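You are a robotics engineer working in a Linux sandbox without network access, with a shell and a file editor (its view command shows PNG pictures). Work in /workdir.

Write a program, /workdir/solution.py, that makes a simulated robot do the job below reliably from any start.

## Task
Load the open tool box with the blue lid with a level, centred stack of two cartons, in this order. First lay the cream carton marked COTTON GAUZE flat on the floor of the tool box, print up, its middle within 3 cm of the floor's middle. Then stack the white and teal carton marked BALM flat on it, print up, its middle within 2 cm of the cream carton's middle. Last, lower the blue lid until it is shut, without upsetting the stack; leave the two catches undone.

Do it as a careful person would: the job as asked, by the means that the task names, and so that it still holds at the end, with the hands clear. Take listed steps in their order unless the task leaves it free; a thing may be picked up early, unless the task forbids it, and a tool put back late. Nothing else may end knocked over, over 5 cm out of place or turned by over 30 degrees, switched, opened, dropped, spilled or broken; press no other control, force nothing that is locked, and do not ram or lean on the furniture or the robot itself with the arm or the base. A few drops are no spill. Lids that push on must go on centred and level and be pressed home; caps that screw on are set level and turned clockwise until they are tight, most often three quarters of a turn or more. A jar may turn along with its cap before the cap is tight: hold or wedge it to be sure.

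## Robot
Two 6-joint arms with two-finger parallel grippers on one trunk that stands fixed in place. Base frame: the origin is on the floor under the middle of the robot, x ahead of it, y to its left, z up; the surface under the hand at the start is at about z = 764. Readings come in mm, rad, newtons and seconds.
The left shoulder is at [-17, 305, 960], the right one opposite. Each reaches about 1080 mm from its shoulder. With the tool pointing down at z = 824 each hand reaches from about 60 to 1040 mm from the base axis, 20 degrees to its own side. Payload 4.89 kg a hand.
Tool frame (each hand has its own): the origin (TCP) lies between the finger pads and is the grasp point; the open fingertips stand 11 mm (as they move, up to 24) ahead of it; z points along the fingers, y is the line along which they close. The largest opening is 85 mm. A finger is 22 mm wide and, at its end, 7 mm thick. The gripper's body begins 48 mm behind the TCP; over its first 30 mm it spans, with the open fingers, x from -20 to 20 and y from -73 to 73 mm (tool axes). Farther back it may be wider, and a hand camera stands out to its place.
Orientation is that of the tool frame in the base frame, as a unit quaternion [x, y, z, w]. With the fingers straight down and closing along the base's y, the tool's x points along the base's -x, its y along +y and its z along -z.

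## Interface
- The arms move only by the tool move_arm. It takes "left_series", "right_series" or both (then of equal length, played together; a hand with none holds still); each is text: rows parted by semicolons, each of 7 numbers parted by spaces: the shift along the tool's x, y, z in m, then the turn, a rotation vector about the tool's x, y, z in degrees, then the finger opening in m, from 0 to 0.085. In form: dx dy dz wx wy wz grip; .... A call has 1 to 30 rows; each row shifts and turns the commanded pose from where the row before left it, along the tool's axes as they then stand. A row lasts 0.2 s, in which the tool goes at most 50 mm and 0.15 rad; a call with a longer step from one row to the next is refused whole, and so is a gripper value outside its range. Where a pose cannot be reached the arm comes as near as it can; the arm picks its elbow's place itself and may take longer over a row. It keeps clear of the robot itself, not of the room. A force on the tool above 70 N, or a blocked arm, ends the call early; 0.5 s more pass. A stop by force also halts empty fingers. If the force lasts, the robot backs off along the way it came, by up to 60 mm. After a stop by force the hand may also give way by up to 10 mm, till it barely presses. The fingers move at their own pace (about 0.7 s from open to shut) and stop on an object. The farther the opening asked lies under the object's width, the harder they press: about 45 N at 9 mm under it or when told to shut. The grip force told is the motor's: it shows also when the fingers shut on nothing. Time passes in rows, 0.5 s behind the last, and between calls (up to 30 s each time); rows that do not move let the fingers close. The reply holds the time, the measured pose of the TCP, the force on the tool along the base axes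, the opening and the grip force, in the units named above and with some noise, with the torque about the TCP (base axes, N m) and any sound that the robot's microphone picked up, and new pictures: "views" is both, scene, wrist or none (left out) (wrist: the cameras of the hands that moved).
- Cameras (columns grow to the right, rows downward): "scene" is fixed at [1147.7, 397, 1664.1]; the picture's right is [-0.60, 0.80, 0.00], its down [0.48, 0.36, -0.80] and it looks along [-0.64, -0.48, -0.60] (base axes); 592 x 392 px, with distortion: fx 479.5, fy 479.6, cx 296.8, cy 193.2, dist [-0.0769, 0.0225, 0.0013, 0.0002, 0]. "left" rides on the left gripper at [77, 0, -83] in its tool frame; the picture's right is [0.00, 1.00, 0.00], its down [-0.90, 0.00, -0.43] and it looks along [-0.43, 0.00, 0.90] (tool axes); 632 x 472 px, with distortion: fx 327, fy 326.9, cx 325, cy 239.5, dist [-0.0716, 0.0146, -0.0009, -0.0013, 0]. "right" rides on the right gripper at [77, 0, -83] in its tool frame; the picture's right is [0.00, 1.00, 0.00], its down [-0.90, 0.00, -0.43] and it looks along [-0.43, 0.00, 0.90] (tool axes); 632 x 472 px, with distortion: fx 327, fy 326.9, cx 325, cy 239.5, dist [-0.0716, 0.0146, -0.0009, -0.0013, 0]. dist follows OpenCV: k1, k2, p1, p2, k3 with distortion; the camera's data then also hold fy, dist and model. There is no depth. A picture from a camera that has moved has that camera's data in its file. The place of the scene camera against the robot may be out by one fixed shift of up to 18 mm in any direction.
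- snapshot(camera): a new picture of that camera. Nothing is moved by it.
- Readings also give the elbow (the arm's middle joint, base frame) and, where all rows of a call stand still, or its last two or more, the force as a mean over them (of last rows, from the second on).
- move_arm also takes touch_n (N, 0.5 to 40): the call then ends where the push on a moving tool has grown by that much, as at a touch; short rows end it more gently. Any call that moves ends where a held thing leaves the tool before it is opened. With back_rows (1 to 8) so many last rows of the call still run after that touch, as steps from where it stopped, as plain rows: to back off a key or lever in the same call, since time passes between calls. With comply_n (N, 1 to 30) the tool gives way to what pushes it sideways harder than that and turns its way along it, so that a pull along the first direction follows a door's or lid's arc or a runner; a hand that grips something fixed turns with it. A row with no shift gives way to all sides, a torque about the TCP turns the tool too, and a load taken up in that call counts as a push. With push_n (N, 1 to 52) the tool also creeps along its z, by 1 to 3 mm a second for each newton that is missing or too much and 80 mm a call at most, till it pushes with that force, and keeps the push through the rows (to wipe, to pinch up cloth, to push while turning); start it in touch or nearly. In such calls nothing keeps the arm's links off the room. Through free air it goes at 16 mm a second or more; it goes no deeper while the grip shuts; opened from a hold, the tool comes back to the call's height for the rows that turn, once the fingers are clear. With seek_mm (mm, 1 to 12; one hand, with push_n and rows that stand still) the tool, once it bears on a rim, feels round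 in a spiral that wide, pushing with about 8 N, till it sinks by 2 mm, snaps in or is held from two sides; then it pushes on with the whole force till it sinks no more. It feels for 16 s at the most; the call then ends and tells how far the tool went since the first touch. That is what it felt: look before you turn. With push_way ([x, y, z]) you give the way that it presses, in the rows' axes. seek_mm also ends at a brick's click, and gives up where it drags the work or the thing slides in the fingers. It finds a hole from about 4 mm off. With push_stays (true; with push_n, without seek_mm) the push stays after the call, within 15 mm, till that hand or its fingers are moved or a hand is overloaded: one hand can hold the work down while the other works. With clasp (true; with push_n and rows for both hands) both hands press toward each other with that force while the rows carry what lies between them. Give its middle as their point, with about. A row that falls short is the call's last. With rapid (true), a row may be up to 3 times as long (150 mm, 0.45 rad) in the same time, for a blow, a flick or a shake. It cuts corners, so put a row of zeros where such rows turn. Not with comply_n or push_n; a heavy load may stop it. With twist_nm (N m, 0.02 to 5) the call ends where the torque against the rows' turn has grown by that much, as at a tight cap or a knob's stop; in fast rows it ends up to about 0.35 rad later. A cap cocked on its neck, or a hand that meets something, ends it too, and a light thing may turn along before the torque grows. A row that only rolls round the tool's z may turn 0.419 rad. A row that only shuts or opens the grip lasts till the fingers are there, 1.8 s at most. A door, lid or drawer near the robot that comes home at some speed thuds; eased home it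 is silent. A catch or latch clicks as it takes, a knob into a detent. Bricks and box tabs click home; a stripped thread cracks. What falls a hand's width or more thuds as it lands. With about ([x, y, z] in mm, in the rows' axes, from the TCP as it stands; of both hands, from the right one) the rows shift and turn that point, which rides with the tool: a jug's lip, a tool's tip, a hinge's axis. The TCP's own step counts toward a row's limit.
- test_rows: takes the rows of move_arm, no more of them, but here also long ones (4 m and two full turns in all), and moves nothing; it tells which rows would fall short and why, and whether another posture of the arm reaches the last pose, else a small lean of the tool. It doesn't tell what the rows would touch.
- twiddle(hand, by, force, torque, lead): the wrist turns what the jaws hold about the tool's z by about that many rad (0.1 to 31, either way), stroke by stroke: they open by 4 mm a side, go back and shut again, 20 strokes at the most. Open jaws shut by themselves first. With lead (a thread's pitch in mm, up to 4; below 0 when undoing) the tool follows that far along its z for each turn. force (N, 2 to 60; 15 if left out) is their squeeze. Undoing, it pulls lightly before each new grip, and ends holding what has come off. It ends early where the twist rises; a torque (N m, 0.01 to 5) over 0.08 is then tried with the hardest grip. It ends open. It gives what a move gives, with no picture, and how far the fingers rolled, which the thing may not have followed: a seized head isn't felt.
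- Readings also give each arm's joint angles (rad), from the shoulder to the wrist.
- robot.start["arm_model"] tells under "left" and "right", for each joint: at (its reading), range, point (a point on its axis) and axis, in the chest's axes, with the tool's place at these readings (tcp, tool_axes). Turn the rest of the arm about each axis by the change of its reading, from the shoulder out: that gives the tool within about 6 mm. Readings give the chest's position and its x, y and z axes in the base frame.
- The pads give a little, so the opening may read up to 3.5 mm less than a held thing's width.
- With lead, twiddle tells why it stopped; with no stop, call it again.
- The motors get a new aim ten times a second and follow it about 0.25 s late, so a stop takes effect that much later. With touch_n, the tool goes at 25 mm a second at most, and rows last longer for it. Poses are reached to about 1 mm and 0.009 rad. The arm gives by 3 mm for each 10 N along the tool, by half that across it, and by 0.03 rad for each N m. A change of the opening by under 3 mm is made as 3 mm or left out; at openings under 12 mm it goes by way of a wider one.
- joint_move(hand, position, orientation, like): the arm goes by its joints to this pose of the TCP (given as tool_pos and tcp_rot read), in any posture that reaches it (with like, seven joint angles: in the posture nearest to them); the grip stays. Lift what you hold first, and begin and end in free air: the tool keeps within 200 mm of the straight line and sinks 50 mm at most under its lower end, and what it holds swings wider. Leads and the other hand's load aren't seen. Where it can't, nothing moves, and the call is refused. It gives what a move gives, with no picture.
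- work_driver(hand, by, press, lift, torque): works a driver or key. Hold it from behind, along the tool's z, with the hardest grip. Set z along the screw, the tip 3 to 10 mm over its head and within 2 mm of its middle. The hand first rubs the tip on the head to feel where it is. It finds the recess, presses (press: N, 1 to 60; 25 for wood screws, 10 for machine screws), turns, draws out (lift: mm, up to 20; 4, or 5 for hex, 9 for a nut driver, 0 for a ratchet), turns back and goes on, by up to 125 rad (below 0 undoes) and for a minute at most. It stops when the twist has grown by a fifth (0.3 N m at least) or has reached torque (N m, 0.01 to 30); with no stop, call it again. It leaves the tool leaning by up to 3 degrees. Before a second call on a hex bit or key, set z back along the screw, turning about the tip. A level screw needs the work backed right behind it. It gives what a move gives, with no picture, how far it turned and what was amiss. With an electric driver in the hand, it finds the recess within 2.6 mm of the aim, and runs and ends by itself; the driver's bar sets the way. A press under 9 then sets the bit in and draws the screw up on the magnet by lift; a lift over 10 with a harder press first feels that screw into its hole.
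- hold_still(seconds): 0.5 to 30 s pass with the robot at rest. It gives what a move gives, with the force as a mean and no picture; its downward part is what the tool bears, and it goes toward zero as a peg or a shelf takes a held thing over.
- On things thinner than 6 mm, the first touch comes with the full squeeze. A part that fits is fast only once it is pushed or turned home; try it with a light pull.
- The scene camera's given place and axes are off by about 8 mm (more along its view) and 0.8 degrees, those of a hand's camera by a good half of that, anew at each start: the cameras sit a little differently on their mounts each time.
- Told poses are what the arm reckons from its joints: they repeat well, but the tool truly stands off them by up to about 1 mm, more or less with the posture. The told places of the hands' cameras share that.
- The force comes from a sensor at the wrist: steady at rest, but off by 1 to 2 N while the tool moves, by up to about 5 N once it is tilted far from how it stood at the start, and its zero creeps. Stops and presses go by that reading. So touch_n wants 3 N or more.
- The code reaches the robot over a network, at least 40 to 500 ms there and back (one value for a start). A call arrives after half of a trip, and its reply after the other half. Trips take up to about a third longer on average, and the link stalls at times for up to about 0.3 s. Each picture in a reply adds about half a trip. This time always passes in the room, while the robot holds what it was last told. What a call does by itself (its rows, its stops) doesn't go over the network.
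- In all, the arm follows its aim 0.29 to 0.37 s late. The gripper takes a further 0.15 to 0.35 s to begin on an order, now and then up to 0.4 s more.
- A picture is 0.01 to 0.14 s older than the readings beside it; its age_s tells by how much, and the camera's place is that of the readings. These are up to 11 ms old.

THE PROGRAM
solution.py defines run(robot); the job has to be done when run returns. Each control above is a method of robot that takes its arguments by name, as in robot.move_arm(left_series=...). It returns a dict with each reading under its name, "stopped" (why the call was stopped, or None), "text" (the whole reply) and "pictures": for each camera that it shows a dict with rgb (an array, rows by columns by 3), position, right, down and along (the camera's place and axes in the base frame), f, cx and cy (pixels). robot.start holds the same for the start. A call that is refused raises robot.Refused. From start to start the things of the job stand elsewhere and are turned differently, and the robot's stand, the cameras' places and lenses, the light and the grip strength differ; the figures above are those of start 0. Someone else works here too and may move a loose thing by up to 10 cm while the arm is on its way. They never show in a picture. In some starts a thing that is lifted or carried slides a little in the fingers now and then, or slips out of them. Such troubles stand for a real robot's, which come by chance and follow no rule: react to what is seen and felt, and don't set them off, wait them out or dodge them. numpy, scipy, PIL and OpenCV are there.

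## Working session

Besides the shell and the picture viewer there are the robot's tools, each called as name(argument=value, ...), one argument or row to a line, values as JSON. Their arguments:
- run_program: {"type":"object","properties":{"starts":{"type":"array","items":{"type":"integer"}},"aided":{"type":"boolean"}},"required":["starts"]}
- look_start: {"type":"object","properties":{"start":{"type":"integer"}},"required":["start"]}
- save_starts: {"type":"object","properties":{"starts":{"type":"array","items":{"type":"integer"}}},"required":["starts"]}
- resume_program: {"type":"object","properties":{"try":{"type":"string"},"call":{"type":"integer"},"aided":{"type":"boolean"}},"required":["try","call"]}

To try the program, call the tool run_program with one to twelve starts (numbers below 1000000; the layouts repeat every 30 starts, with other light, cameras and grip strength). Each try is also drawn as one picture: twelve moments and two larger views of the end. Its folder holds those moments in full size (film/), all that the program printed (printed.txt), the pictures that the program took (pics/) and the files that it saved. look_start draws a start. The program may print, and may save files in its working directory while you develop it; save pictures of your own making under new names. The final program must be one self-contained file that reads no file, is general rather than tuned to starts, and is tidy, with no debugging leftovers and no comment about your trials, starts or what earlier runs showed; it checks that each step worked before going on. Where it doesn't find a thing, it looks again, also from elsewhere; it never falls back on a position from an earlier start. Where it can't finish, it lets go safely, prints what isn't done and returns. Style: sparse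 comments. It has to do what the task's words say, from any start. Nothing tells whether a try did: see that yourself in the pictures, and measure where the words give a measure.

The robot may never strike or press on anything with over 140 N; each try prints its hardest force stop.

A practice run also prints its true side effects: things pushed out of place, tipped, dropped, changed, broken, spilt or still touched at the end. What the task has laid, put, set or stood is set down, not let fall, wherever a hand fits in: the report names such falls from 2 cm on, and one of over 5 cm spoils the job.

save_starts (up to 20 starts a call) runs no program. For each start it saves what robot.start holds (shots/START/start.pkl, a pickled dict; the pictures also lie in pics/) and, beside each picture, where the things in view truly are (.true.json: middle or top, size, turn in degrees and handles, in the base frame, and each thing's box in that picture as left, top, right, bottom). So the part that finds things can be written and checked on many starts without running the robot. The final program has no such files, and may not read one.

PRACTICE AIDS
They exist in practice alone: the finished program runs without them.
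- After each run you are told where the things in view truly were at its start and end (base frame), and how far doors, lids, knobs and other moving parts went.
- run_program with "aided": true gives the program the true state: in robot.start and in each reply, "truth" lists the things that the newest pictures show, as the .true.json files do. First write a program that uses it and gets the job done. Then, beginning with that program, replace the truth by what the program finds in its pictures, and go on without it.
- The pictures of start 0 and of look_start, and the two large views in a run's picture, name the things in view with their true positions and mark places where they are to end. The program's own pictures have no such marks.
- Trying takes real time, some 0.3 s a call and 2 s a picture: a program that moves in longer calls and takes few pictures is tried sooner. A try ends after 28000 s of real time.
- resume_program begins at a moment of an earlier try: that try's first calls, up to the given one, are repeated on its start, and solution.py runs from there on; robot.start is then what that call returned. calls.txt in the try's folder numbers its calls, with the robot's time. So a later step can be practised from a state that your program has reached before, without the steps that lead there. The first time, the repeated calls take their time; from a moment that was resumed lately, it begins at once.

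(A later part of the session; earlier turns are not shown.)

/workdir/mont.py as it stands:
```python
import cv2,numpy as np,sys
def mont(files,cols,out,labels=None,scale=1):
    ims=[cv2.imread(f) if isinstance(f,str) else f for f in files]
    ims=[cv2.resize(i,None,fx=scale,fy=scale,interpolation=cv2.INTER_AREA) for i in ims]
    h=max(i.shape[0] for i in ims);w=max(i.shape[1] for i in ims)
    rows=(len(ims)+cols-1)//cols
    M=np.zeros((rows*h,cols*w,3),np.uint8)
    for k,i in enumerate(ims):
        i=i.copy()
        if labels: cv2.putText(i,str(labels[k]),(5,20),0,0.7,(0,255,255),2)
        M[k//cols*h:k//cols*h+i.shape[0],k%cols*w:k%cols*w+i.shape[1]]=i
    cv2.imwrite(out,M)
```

View /workdir/m027.png

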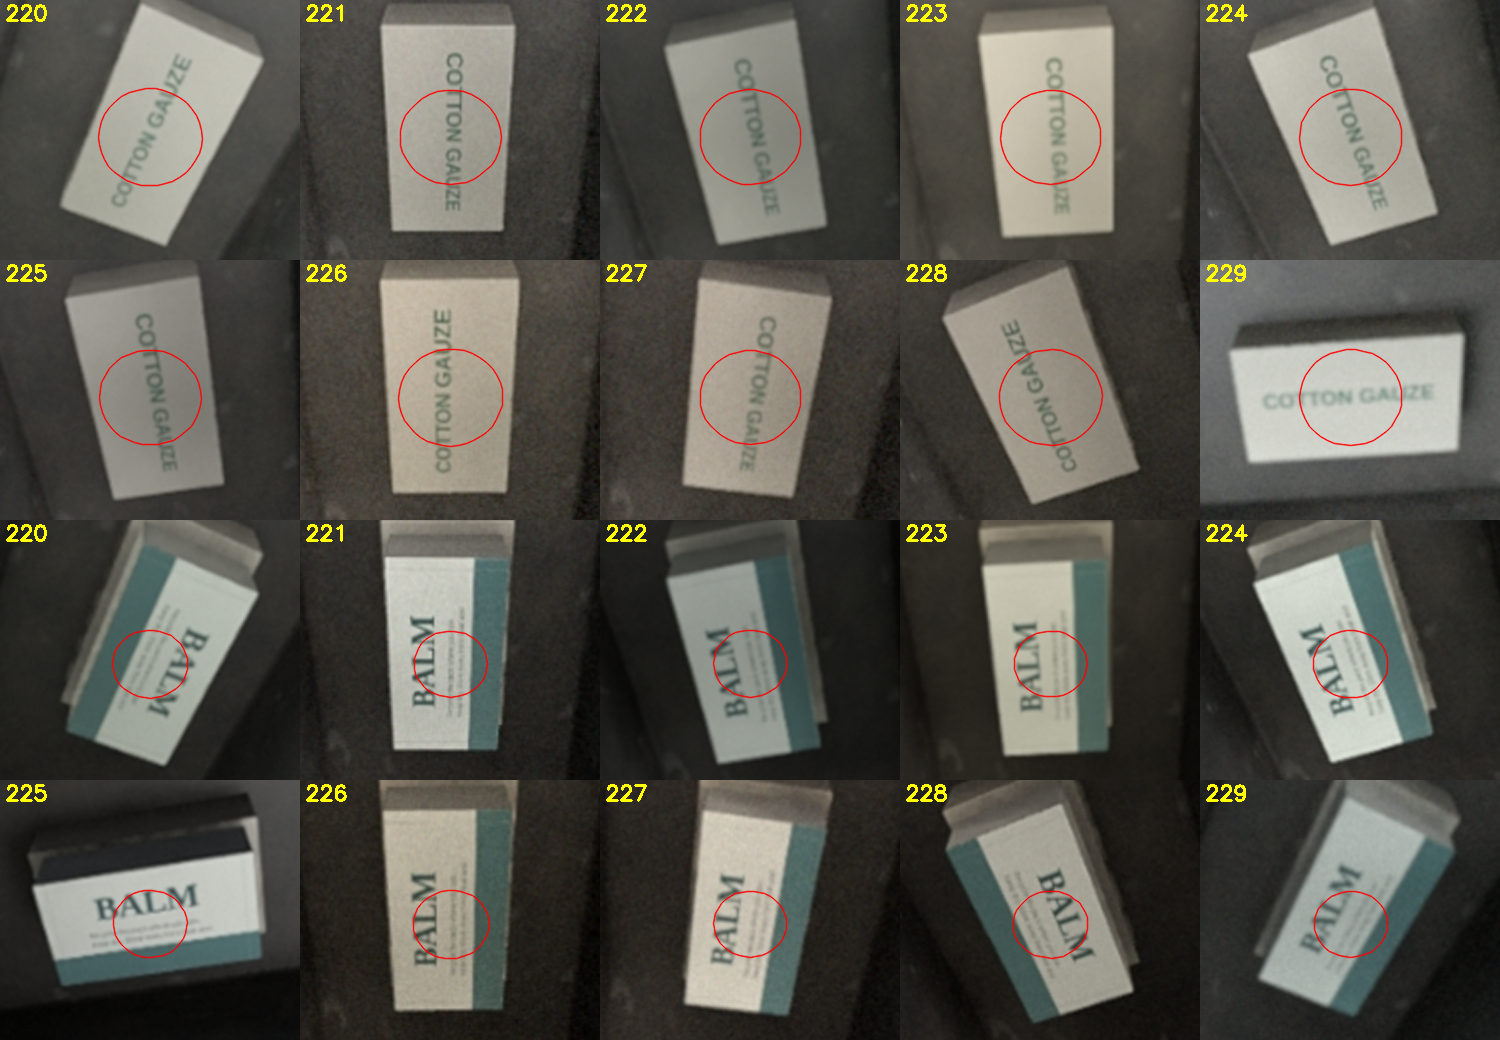

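View /workdir/m028.png

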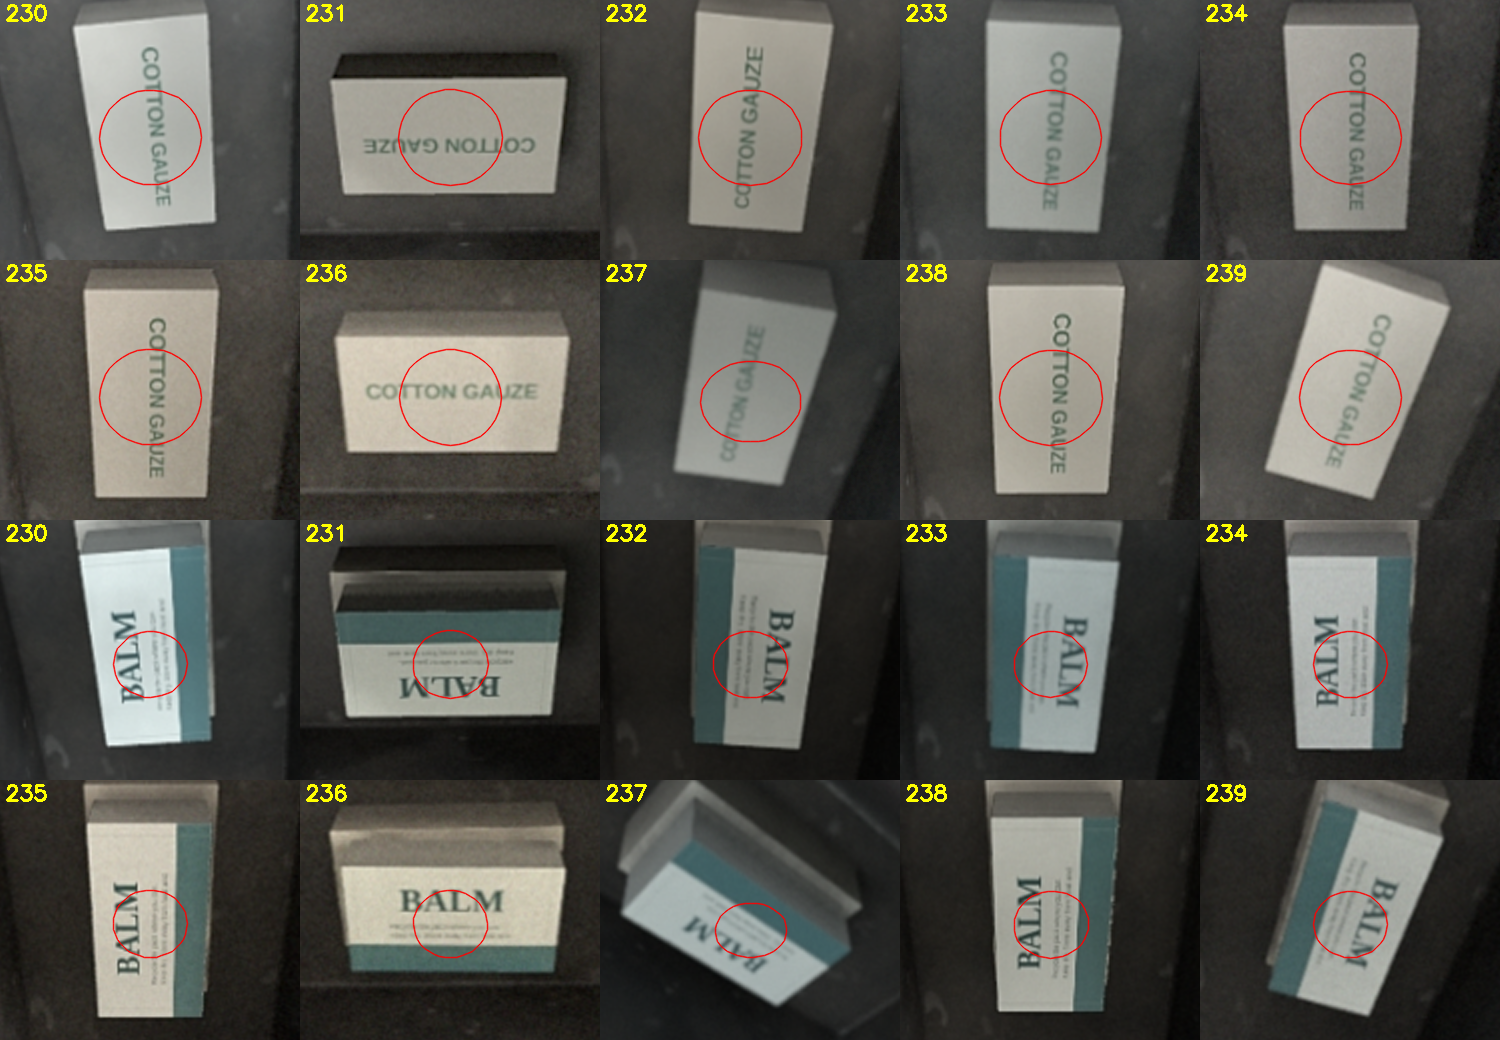

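View /workdir/m026.png

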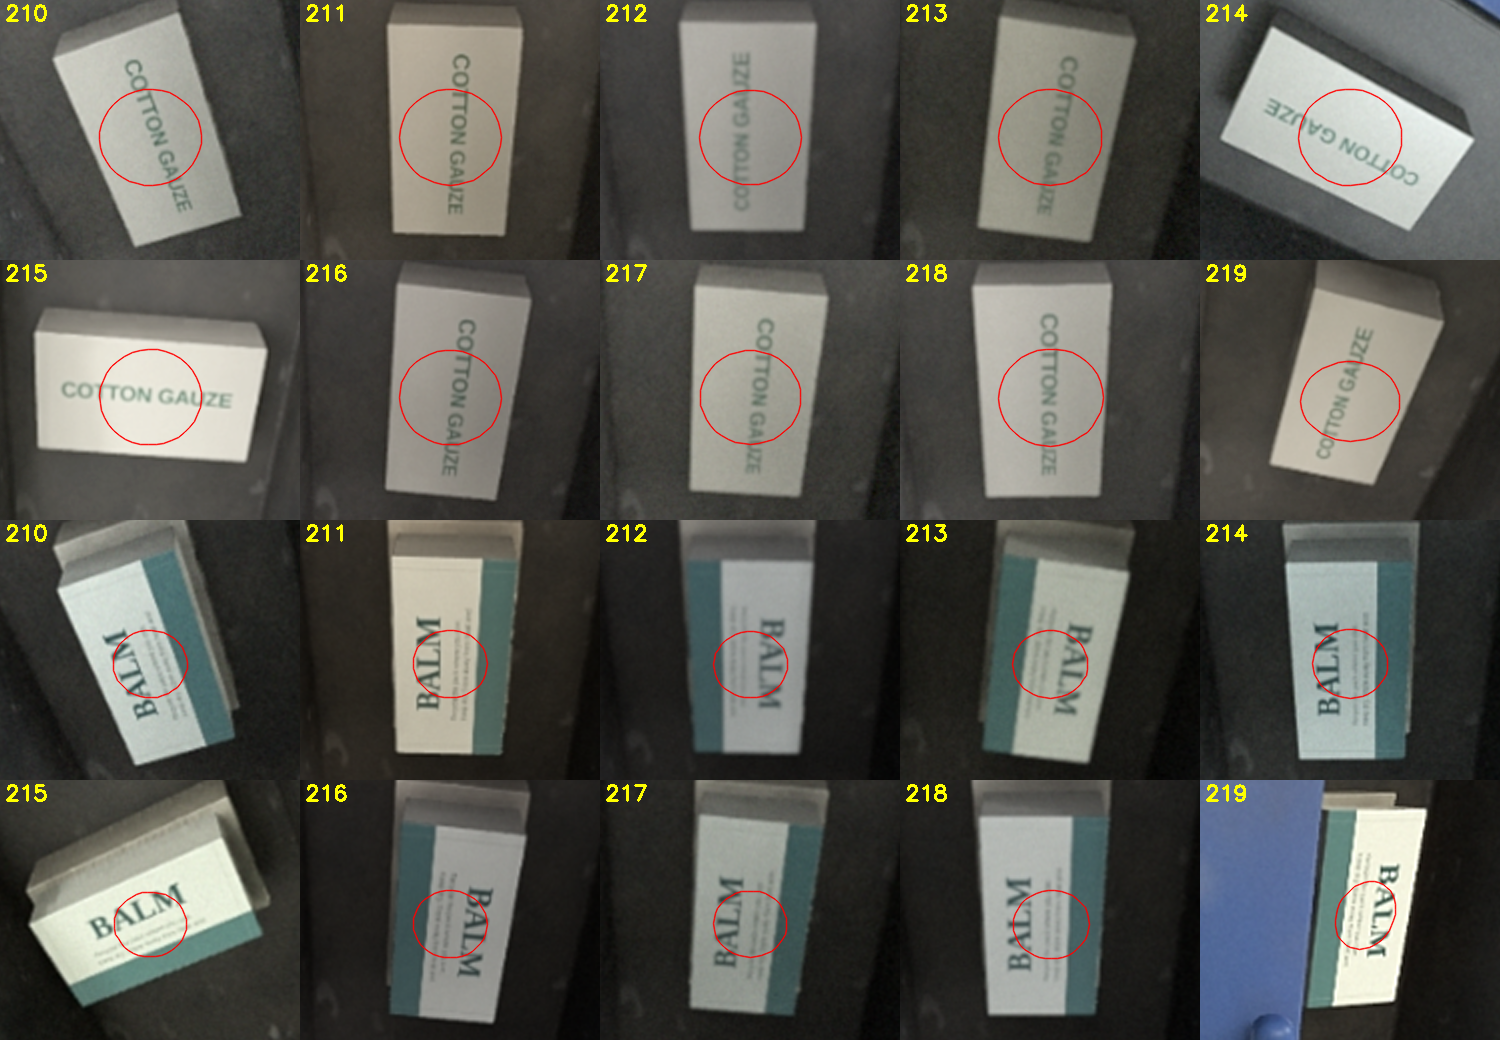

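run_program(
  starts=[3005,3027,3018,3026,3019,3010,3021,3020,3002,3004,3009,3022],
  aided=false,
)

```text
start 3005: the program ran to its end; ended at 292 s after 89 calls; force stops 0; side effects: none; picture: runs/029_start3005/film.png
truly, at the start (base frame, mm): gauze box middle [443.0, -105.0, 786.0], turned -90.0 degrees; balm box middle [288.0, 302.0, 784.0], turned -90.0 degrees; tool box lid middle [488.0, -34.0, 983.0], turned to 105.0 degrees (shut 0.0, open 105.0)
truly, at the end (base frame, mm): tool box lid middle [663.0, -46.0, 930.0], turned to -0.0 degrees (shut 0.0, open 105.0)
truly, parts that move: tool box lid turns from 0 (shut) to 105 (open) degrees: 105 at the start, -0 to 105 on the way, -0 at the end; left tool box catch turns from 0 (shut) to 100 (open) degrees: 100 at the start, 100 to 100 on the way, 100 at the end; right tool box catch turns from 0 (shut) to 100 (open) degrees: 100 at the start, 100 to 100 on the way, 100 at the end; spray bottle trigger turns from 0 (shut) to 20 (open) degrees: -0 at the start, -0 to -0 on the way, -0 at the end
Done.

start 3027: the program ran to its end; ended at 209 s after 73 calls; force stops 0; side effects: none; picture: runs/029_start3027/film.png
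truly, at the start (base frame, mm): gauze box middle [393.0, 3.0, 786.0], turned -90.0 degrees; tool box top [882.0, -178.0, 768.0], turned 169.0 degrees; balm box middle [271.0, 257.0, 784.0], turned -90.0 degrees; tool box lid middle [849.0, -350.0, 983.0], turned to 105.0 degrees (shut 0.0, open 105.0)
truly, at the end (base frame, mm): gauze box middle [880.0, -181.0, 790.0], turned 169.0 degrees; balm box middle [878.0, -181.0, 833.0], turned 168.0 degrees; tool box lid middle [882.0, -177.0, 930.0], turned to -0.0 degrees (shut 0.0, open 105.0)
truly, parts that move: tool box lid turns from 0 (shut) to 105 (open) degrees: 105 at the start, -0 to 105 on the way, -0 at the end; right tool box catch turns from 0 (shut) to 100 (open) degrees: 100 at the start, 100 to 100 on the way, 100 at the end; spray bottle trigger turns from 0 (shut) to 20 (open) degrees: -0 at the start, -0 to -0 on the way, -0 at the end; left tool box catch turns from 0 (shut) to 100 (open) degrees: 100 at the start, 100 to 100 on the way, 100 at the end
Done.

start 3018: the program ran to its end; ended at 231 s after 70 calls; force stops 0; side effects: none; picture: runs/029_start3018/film.png
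truly, at the start (base frame, mm): gauze box middle [444.0, -26.0, 786.0], turned -90.0 degrees; tool box top [836.0, -108.0, 768.0], turned 172.0 degrees; balm box middle [342.0, 250.0, 784.0], turned -90.0 degrees; tool box lid middle [810.0, -281.0, 983.0], turned to 105.0 degrees (shut 0.0, open 105.0)
truly, at the end (base frame, mm): tool box lid middle [837.0, -105.0, 930.0], turned to -0.0 degrees (shut 0.0, open 105.0)
truly, parts that move: tool box lid turns from 0 (shut) to 105 (open) degrees: 105 at the start, -0 to 105 on the way, -0 at the end; right tool box catch turns from 0 (shut) to 100 (open) degrees: 100 at the start, 100 to 100 on the way, 100 at the end; left tool box catch turns from 0 (shut) to 100 (open) degrees: 100 at the start, 100 to 100 on the way, 100 at the end; spray bottle trigger turns from 0 (shut) to 20 (open) degrees: -0 at the start, -0 to -0 on the way, -0 at the end
Done.

start 3026: the program ran to its end; ended at 218 s after 71 calls; force stops 0; side effects: none; picture: runs/029_start3026/film.png
truly, at the start (base frame, mm): gauze box middle [470.0, 60.0, 786.0], turned -90.0 degrees; tool box top [705.0, -49.0, 768.0], turned -90.0 degrees; balm box middle [329.0, 376.0, 784.0], turned -90.0 degrees; tool box lid middle [880.0, -49.0, 983.0], turned to 105.0 degrees (shut 0.0, open 105.0)
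truly, at the end (base frame, mm): gauze box middle [704.0, -47.0, 790.0], turned 90.0 degrees; balm box middle [704.0, -45.0, 833.0], turned 90.0 degrees; tool box lid middle [702.0, -49.0, 930.0], turned to -0.0 degrees (shut 0.0, open 105.0)
truly, parts that move: tool box lid turns from 0 (shut) to 105 (open) degrees: 105 at the start, -0 to 105 on the way, -0 at the end; right tool box catch turns from 0 (shut) to 100 (open) degrees: 100 at the start, 100 to 100 on the way, 100 at the end; left tool box catch turns from 0 (shut) to 100 (open) degrees: 100 at the start, 100 to 100 on the way, 100 at the end; spray bottle trigger turns from 0 (shut) to 20 (open) degrees: -0 at the start, -0 to -0 on the way, -0 at the end
Done.

start 3019: the program ran to its end; ended at 215 s after 68 calls; force stops 0; side effects: none; picture: runs/029_start3019/film.png
truly, at the start (base frame, mm): gauze box middle [336.0, 18.0, 786.0], turned -90.0 degrees; tool box top [661.0, -46.0, 768.0], turned 154.0 degrees; balm box middle [353.0, 470.0, 784.0], turned -90.0 degrees; tool box lid middle [584.0, -203.0, 983.0], turned to 105.0 degrees (shut 0.0, open 105.0)
truly, at the end (base frame, mm): tool box lid middle [662.0, -44.0, 930.0], turned to -0.0 degrees (shut 0.0, open 105.0)
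truly, parts that move: tool box lid turns from 0 (shut) to 105 (open) degrees: 105 at the start, -0 to 105 on the way, -0 at the end; right tool box catch turns from 0 (shut) to 100 (open) degrees: 100 at the start, 100 to 100 on the way, 100 at the end; left tool box catch turns from 0 (shut) to 100 (open) degrees: 100 at the start, 100 to 100 on the way, 100 at the end; spray bottle trigger turns from 0 (shut) to 20 (open) degrees: -0 at the start, -0 to -0 on the way, -0 at the end
Done.

start 3010: the program ran to its end; ended at 214 s after 72 calls; force stops 0; side effects: none; picture: runs/029_start3010/film.png
truly, at the start (base frame, mm): gauze box middle [369.0, 71.0, 786.0], turned -90.0 degrees; tool box top [696.0, -51.0, 768.0], turned -23.0 degrees; balm box middle [328.0, 240.0, 784.0], turned -90.0 degrees; tool box lid middle [765.0, 109.0, 983.0], turned to 105.0 degrees (shut 0.0, open 105.0)
truly, at the end (base frame, mm): gauze box middle [697.0, -52.0, 790.0], turned -23.0 degrees; tool box top [696.0, -51.0, 768.0], turned -23.0 degrees; balm box middle [697.0, -53.0, 833.0], turned -23.0 degrees; tool box lid middle [695.0, -54.0, 930.0], turned to -0.0 degrees (shut 0.0, open 105.0)
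truly, parts that move: tool box lid turns from 0 (shut) to 105 (open) degrees: 105 at the start, -0 to 105 on the way, -0 at the end; left tool box catch turns from 0 (shut) to 100 (open) degrees: 100 at the start, 100 to 100 on the way, 100 at the end; right tool box catch turns from 0 (shut) to 100 (open) degrees: 100 at the start, 100 to 100 on the way, 100 at the end; spray bottle trigger turns from 0 (shut) to 20 (open) degrees: -0 at the start, -0 to -0 on the way, -0 at the end
Done.

start 3021: the program ran to its end; ended at 253 s after 73 calls; force stops 0; side effects: none; picture: runs/029_start3021/film.png
truly, at the start (base frame, mm): gauze box middle [279.0, 22.0, 786.0], turned -90.0 degrees; tool box top [660.0, -153.0, 768.0], turned -30.0 degrees; balm box middle [341.0, 202.0, 784.0], turned -90.0 degrees; tool box lid middle [747.0, -2.0, 983.0], turned to 105.0 degrees (shut 0.0, open 105.0); left tool box catch middle [496.0, -214.0, 855.0], turned to 100.0 degrees (shut 0.0, open 100.0); right tool box catch middle [690.0, -326.0, 855.0], turned to 100.0 degrees (shut 0.0, open 100.0)
truly, at the end (base frame, mm): gauze box middle [661.0, -152.0, 790.0], turned 150.0 degrees; tool box top [660.0, -153.0, 768.0], turned -30.0 degrees; balm box middle [662.0, -153.0, 833.0], turned -30.0 degrees; tool box lid middle [659.0, -155.0, 930.0], turned to -0.0 degrees (shut 0.0, open 105.0)
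truly, parts that move: tool box lid turns from 0 (shut) to 105 (open) degrees: 105 at the start, -0 to 105 on the way, -0 at the end; left tool box catch turns from 0 (shut) to 100 (open) degrees: 100 at the start, 100 to 100 on the way, 100 at the end; right tool box catch turns from 0 (shut) to 100 (open) degrees: 100 at the start, 100 to 100 on the way, 100 at the end; spray bottle trigger turns from 0 (shut) to 20 (open) degrees: -0 at the start, -0 to -0 on the way, -0 at the end
Done.

start 3020: the program ran to its end; ended at 269 s after 82 calls; force stops 0; side effects: none; picture: runs/029_start3020/film.png
truly, at the start (base frame, mm): gauze box middle [355.0, -168.0, 786.0], turned -90.0 degrees; tool box top [625.0, -74.0, 768.0], turned -175.0 degrees; balm box middle [357.0, 375.0, 784.0], turned -90.0 degrees; tool box lid middle [640.0, -248.0, 983.0], turned to 105.0 degrees (shut 0.0, open 105.0); right tool box catch middle [502.0, 51.0, 855.0], turned to 100.0 degrees (shut 0.0, open 100.0)
truly, at the end (base frame, mm): gauze box middle [626.0, -73.0, 790.0], turned 4.0 degrees; balm box middle [626.0, -74.0, 833.0], turned -176.0 degrees; tool box lid middle [625.0, -71.0, 930.0], turned to -0.0 degrees (shut 0.0, open 105.0)
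truly, parts that move: tool box lid turns from 0 (shut) to 105 (open) degrees: 105 at the start, -0 to 105 on the way, -0 at the end; right tool box catch turns from 0 (shut) to 100 (open) degrees: 100 at the start, 100 to 100 on the way, 100 at the end; left tool box catch turns from 0 (shut) to 100 (open) degrees: 100 at the start, 100 to 100 on the way, 100 at the end; spray bottle trigger turns from 0 (shut) to 20 (open) degrees: -0 at the start, -0 to -0 on the way, -0 at the end
Done.

start 3002: the program ran to its end; ended at 341 s after 129 calls; force stops 0; side effects: none; picture: runs/029_start3002/film.png
truly, at the start (base frame, mm): gauze box middle [419.0, -19.0, 786.0], turned -90.0 degrees; tool box top [750.0, -90.0, 768.0], turned 180.0 degrees; balm box middle [339.0, 25.0, 784.0], turned -90.0 degrees; tool box lid middle [750.0, -265.0, 983.0], turned to 105.0 degrees (shut 0.0, open 105.0); right tool box catch middle [638.0, 45.0, 855.0], turned to 100.0 degrees (shut 0.0, open 100.0)
truly, at the end (base frame, mm): tool box lid middle [750.0, -87.0, 930.0], turned to -0.0 degrees (shut 0.0, open 105.0)
truly, parts that move: tool box lid turns from 0 (shut) to 105 (open) degrees: 105 at the start, -0 to 105 on the way, -0 at the end; right tool box catch turns from 0 (shut) to 100 (open) degrees: 100 at the start, 100 to 100 on the way, 100 at the end; left tool box catch turns from 0 (shut) to 100 (open) degrees: 100 at the start, 100 to 100 on the way, 100 at the end; spray bottle trigger turns from 0 (shut) to 20 (open) degrees: -0 at the start, -0 to -0 on the way, -0 at the end
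Looking again: the gauze carton slipped out of the fingers
Looking again: the gauze carton slipped out of the fingers
Looking again: the gauze carton slipped out of the fingers
Done.

start 3004: the program ran to its end; ended at 281 s after 95 calls; force stops 0; side effects: none; picture: runs/029_start3004/film.png
truly, at the start (base frame, mm): gauze box middle [280.0, 192.0, 786.0], turned -90.0 degrees; tool box top [580.0, -11.0, 768.0], turned 180.0 degrees; balm box middle [266.0, 46.0, 784.0], turned -90.0 degrees; tool box lid middle [580.0, -186.0, 983.0], turned to 105.0 degrees (shut 0.0, open 105.0); right tool box catch middle [468.0, 124.0, 855.0], turned to 100.0 degrees (shut 0.0, open 100.0)
truly, at the end (base frame, mm): tool box lid middle [580.0, -8.0, 930.0], turned to -0.0 degrees (shut 0.0, open 105.0)
truly, parts that move: tool box lid turns from 0 (shut) to 105 (open) degrees: 105 at the start, -0 to 105 on the way, -0 at the end; right tool box catch turns from 0 (shut) to 100 (open) degrees: 100 at the start, 100 to 100 on the way, 100 at the end; left tool box catch turns from 0 (shut) to 100 (open) degrees: 100 at the start, 100 to 100 on the way, 100 at the end; spray bottle trigger turns from 0 (shut) to 20 (open) degrees: -0 at the start, -0 to -0 on the way, -0 at the end
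Looking again: the balm carton isn't where it was
Done.

start 3009: the program ran to its end; ended at 230 s after 73 calls; force stops 0; side effects: none; picture: runs/029_start3009/film.png
truly, at the start (base frame, mm): gauze box middle [302.0, -126.0, 786.0], turned -90.0 degrees; tool box top [713.0, -253.0, 768.0], turned 165.0 degrees; balm box middle [497.0, 221.0, 784.0], turned -90.0 degrees; tool box lid middle [667.0, -421.0, 983.0], turned to 105.0 degrees (shut 0.0, open 105.0)
truly, at the end (base frame, mm): gauze box middle [713.0, -252.0, 790.0], turned -15.0 degrees; balm box middle [714.0, -251.0, 833.0], turned -15.0 degrees; tool box lid middle [714.0, -250.0, 930.0], turned to -0.0 degrees (shut 0.0, open 105.0)
truly, parts that move: tool box lid turns from 0 (shut) to 105 (open) degrees: 105 at the start, -0 to 105 on the way, -0 at the end; right tool box catch turns from 0 (shut) to 100 (open) degrees: 100 at the start, 100 to 100 on the way, 100 at the end; left tool box catch turns from 0 (shut) to 100 (open) degrees: 100 at the start, 100 to 100 on the way, 100 at the end; spray bottle trigger turns from 0 (shut) to 20 (open) degrees: -0 at the start, -0 to -0 on the way, -0 at the end
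Done.

start 3022: the program ran to its end; ended at 231 s after 72 calls; force stops 0; side effects: none; picture: runs/029_start3022/film.png
truly, at the start (base frame, mm): gauze box middle [361.0, -214.0, 786.0], turned -90.0 degrees; tool box top [700.0, -200.0, 768.0], turned 175.0 degrees; balm box middle [325.0, 253.0, 784.0], turned -90.0 degrees; tool box lid middle [684.0, -374.0, 983.0], turned to 105.0 degrees (shut 0.0, open 105.0)
truly, at the end (base frame, mm): gauze box middle [698.0, -201.0, 790.0], turned 175.0 degrees; balm box middle [697.0, -202.0, 833.0], turned -6.0 degrees; tool box lid middle [700.0, -197.0, 930.0], turned to -0.0 degrees (shut 0.0, open 105.0)
truly, parts that move: tool box lid turns from 0 (shut) to 105 (open) degrees: 105 at the start, -0 to 105 on the way, -0 at the end; right tool box catch turns from 0 (shut) to 100 (open) degrees: 100 at the start, 100 to 100 on the way, 100 at the end; left tool box catch turns from 0 (shut) to 100 (open) degrees: 100 at the start, 100 to 100 on the way, 100 at the end; spray bottle trigger turns from 0 (shut) to 20 (open) degrees: -0 at the start, -0 to -0 on the way, -0 at the end
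Done.
```

```bash
cd /workdir; sed -n 17,75p runs/029_start3002/calls.txt | tr '\n' ';'; echo; ls runs/029_start3002/pics | grep png | tr '\n' ' '; python3 - <<'E'
import sys,glob; sys.path.insert(0,'/workdir')
from mont import mont
B=[f for f in sorted(glob.glob('runs/029_start3002/pics/*.png'))][11:31]
mont(B,5,'m.png',[f.split('/')[-1] for f in B],0.48)
E
python3 dev/check.py 029 3005:662:-45:86 3027:882:-178:169 3018:836:-108:172 3026:705:-49:-90 3019:661:-46:154 3010:696:-51:-23 3021:660:-153:-30 3020:625:-74:-175 3002:750:-90:180 3004:580:-11:180 3009:713:-253:165 3022:700:-200:175
```

```text
17 42.0 s move_arm;18 42.1 s snapshot;19 43.5 s move_arm;20 47.8 s move_arm;21 47.8 s snapshot;22 50.0 s move_arm;23 53.2 s move_arm;24 55.3 s move_arm;25 56.5 s move_arm;26 60.4 s move_arm;27 64.1 s move_arm;28 64.2 s snapshot;29 69.3 s move_arm;30 69.3 s snapshot;31 73.9 s move_arm;32 73.9 s snapshot;33 78.8 s move_arm;34 78.8 s snapshot;35 80.2 s move_arm;36 84.7 s move_arm;37 84.8 s snapshot;38 86.9 s move_arm;39 89.7 s move_arm;40 91.3 s move_arm;41 92.6 s move_arm;42 96.5 s move_arm;43 100.2 s move_arm;44 100.3 s snapshot;45 105.4 s move_arm;46 105.5 s snapshot;47 110.0 s move_arm;48 110.1 s snapshot;49 117.1 s move_arm;50 117.2 s snapshot;51 122.0 s move_arm;52 123.1 s move_arm;53 125.5 s move_arm;54 128.4 s move_arm;55 133.3 s move_arm;56 133.3 s snapshot;57 138.5 s move_arm;58 138.5 s snapshot;59 143.1 s move_arm;60 143.1 s snapshot;61 148.0 s move_arm;62 148.1 s snapshot;63 149.4 s move_arm;64 153.7 s move_arm;65 153.8 s snapshot;66 156.0 s move_arm;67 158.0 s move_arm;68 159.9 s move_arm;69 162.6 s move_arm;70 166.5 s move_arm;71 170.3 s move_arm;72 170.4 s snapshot;73 175.5 s move_arm;74 175.6 s snapshot;75 180.1 s move_arm;
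000_left.png 000_right.png 000_scene.png 001_left.png 002_right.png 006_right.png 008_right.png 011_right.png 015_left.png 018_left.png 020_left.png 023_left.png 027_left.png 036_left.png 039_left.png 041_left.png 044_left.png 048_left.png 057_left.png 060_left.png 062_left.png 065_left.png 073_left.png 075_left.png 078_left.png 080_left.png 084_left.png 092_left.png 095_left.png 097_left.png 100_left.png 103_left.png 108_left.png 117_left.png 119_left.png 121_left.png 124_left.png 127_left.png 131_left.png 139_left.png 141_left.png 143_left.png 146_left.png 155_left.png 158_left.png 3005 views 3 gauze off 1.5 z 791 tilt 0.7 (fit 0.88) | balm off gauze 0.2 z 834 tilt 0.6 (fit 0.82) ink 0.82
3027 views 3 gauze off 2.5 z 789 tilt 0.5 (fit 0.80) | balm off gauze 2.8 z 833 tilt 0.4 (fit 0.85) ink 0.82
3018 views 3 gauze off 0.8 z 790 tilt 0.4 (fit 0.80) | balm off gauze 0.9 z 833 tilt 0.4 (fit 0.82) ink 0.80
3026 views 3 gauze off 3.1 z 791 tilt 0.5 (fit 0.81) | balm off gauze 1.2 z 834 tilt 0.3 (fit 0.83) ink 0.85
3019 views 3 gauze off 2.2 z 790 tilt 0.9 (fit 0.70) | balm off gauze 1.6 z 834 tilt 0.5 (fit 0.69) ink 0.86
3010 views 3 gauze off 0.7 z 789 tilt 0.3 (fit 0.80) | balm off gauze 1.2 z 833 tilt 0.6 (fit 0.86) ink 0.83
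3021 views 3 gauze off 0.7 z 790 tilt 0.2 (fit 0.89) | balm off gauze 1.5 z 833 tilt 0.5 (fit 0.86) ink 0.89
3020 views 3 gauze off 1.7 z 790 tilt 0.3 (fit 0.86) | balm off gauze 0.8 z 834 tilt 0.2 (fit 0.86) ink 0.86
3002 views 3 gauze off 1.9 z 789 tilt 0.2 (fit 0.78) | balm off gauze 1.9 z 833 tilt 0.2 (fit 0.85) ink 0.83
3004 views 3 gauze off 1.9 z 789 tilt 0.2 (fit 0.88) | balm off gauze 0.8 z 833 tilt 0.1 (fit 0.72) ink 0.79
3009 views 3 gauze off 1.1 z 791 tilt 0.4 (fit 0.67) | balm off gauze 0.9 z 834 tilt 0.4 (fit 0.87) ink 0.84
3022 views 3 gauze off 3.0 z 791 tilt 0.7 (fit 0.87) | balm off gauze 0.9 z 833 tilt 0.2 (fit 0.84) ink 0.91
```

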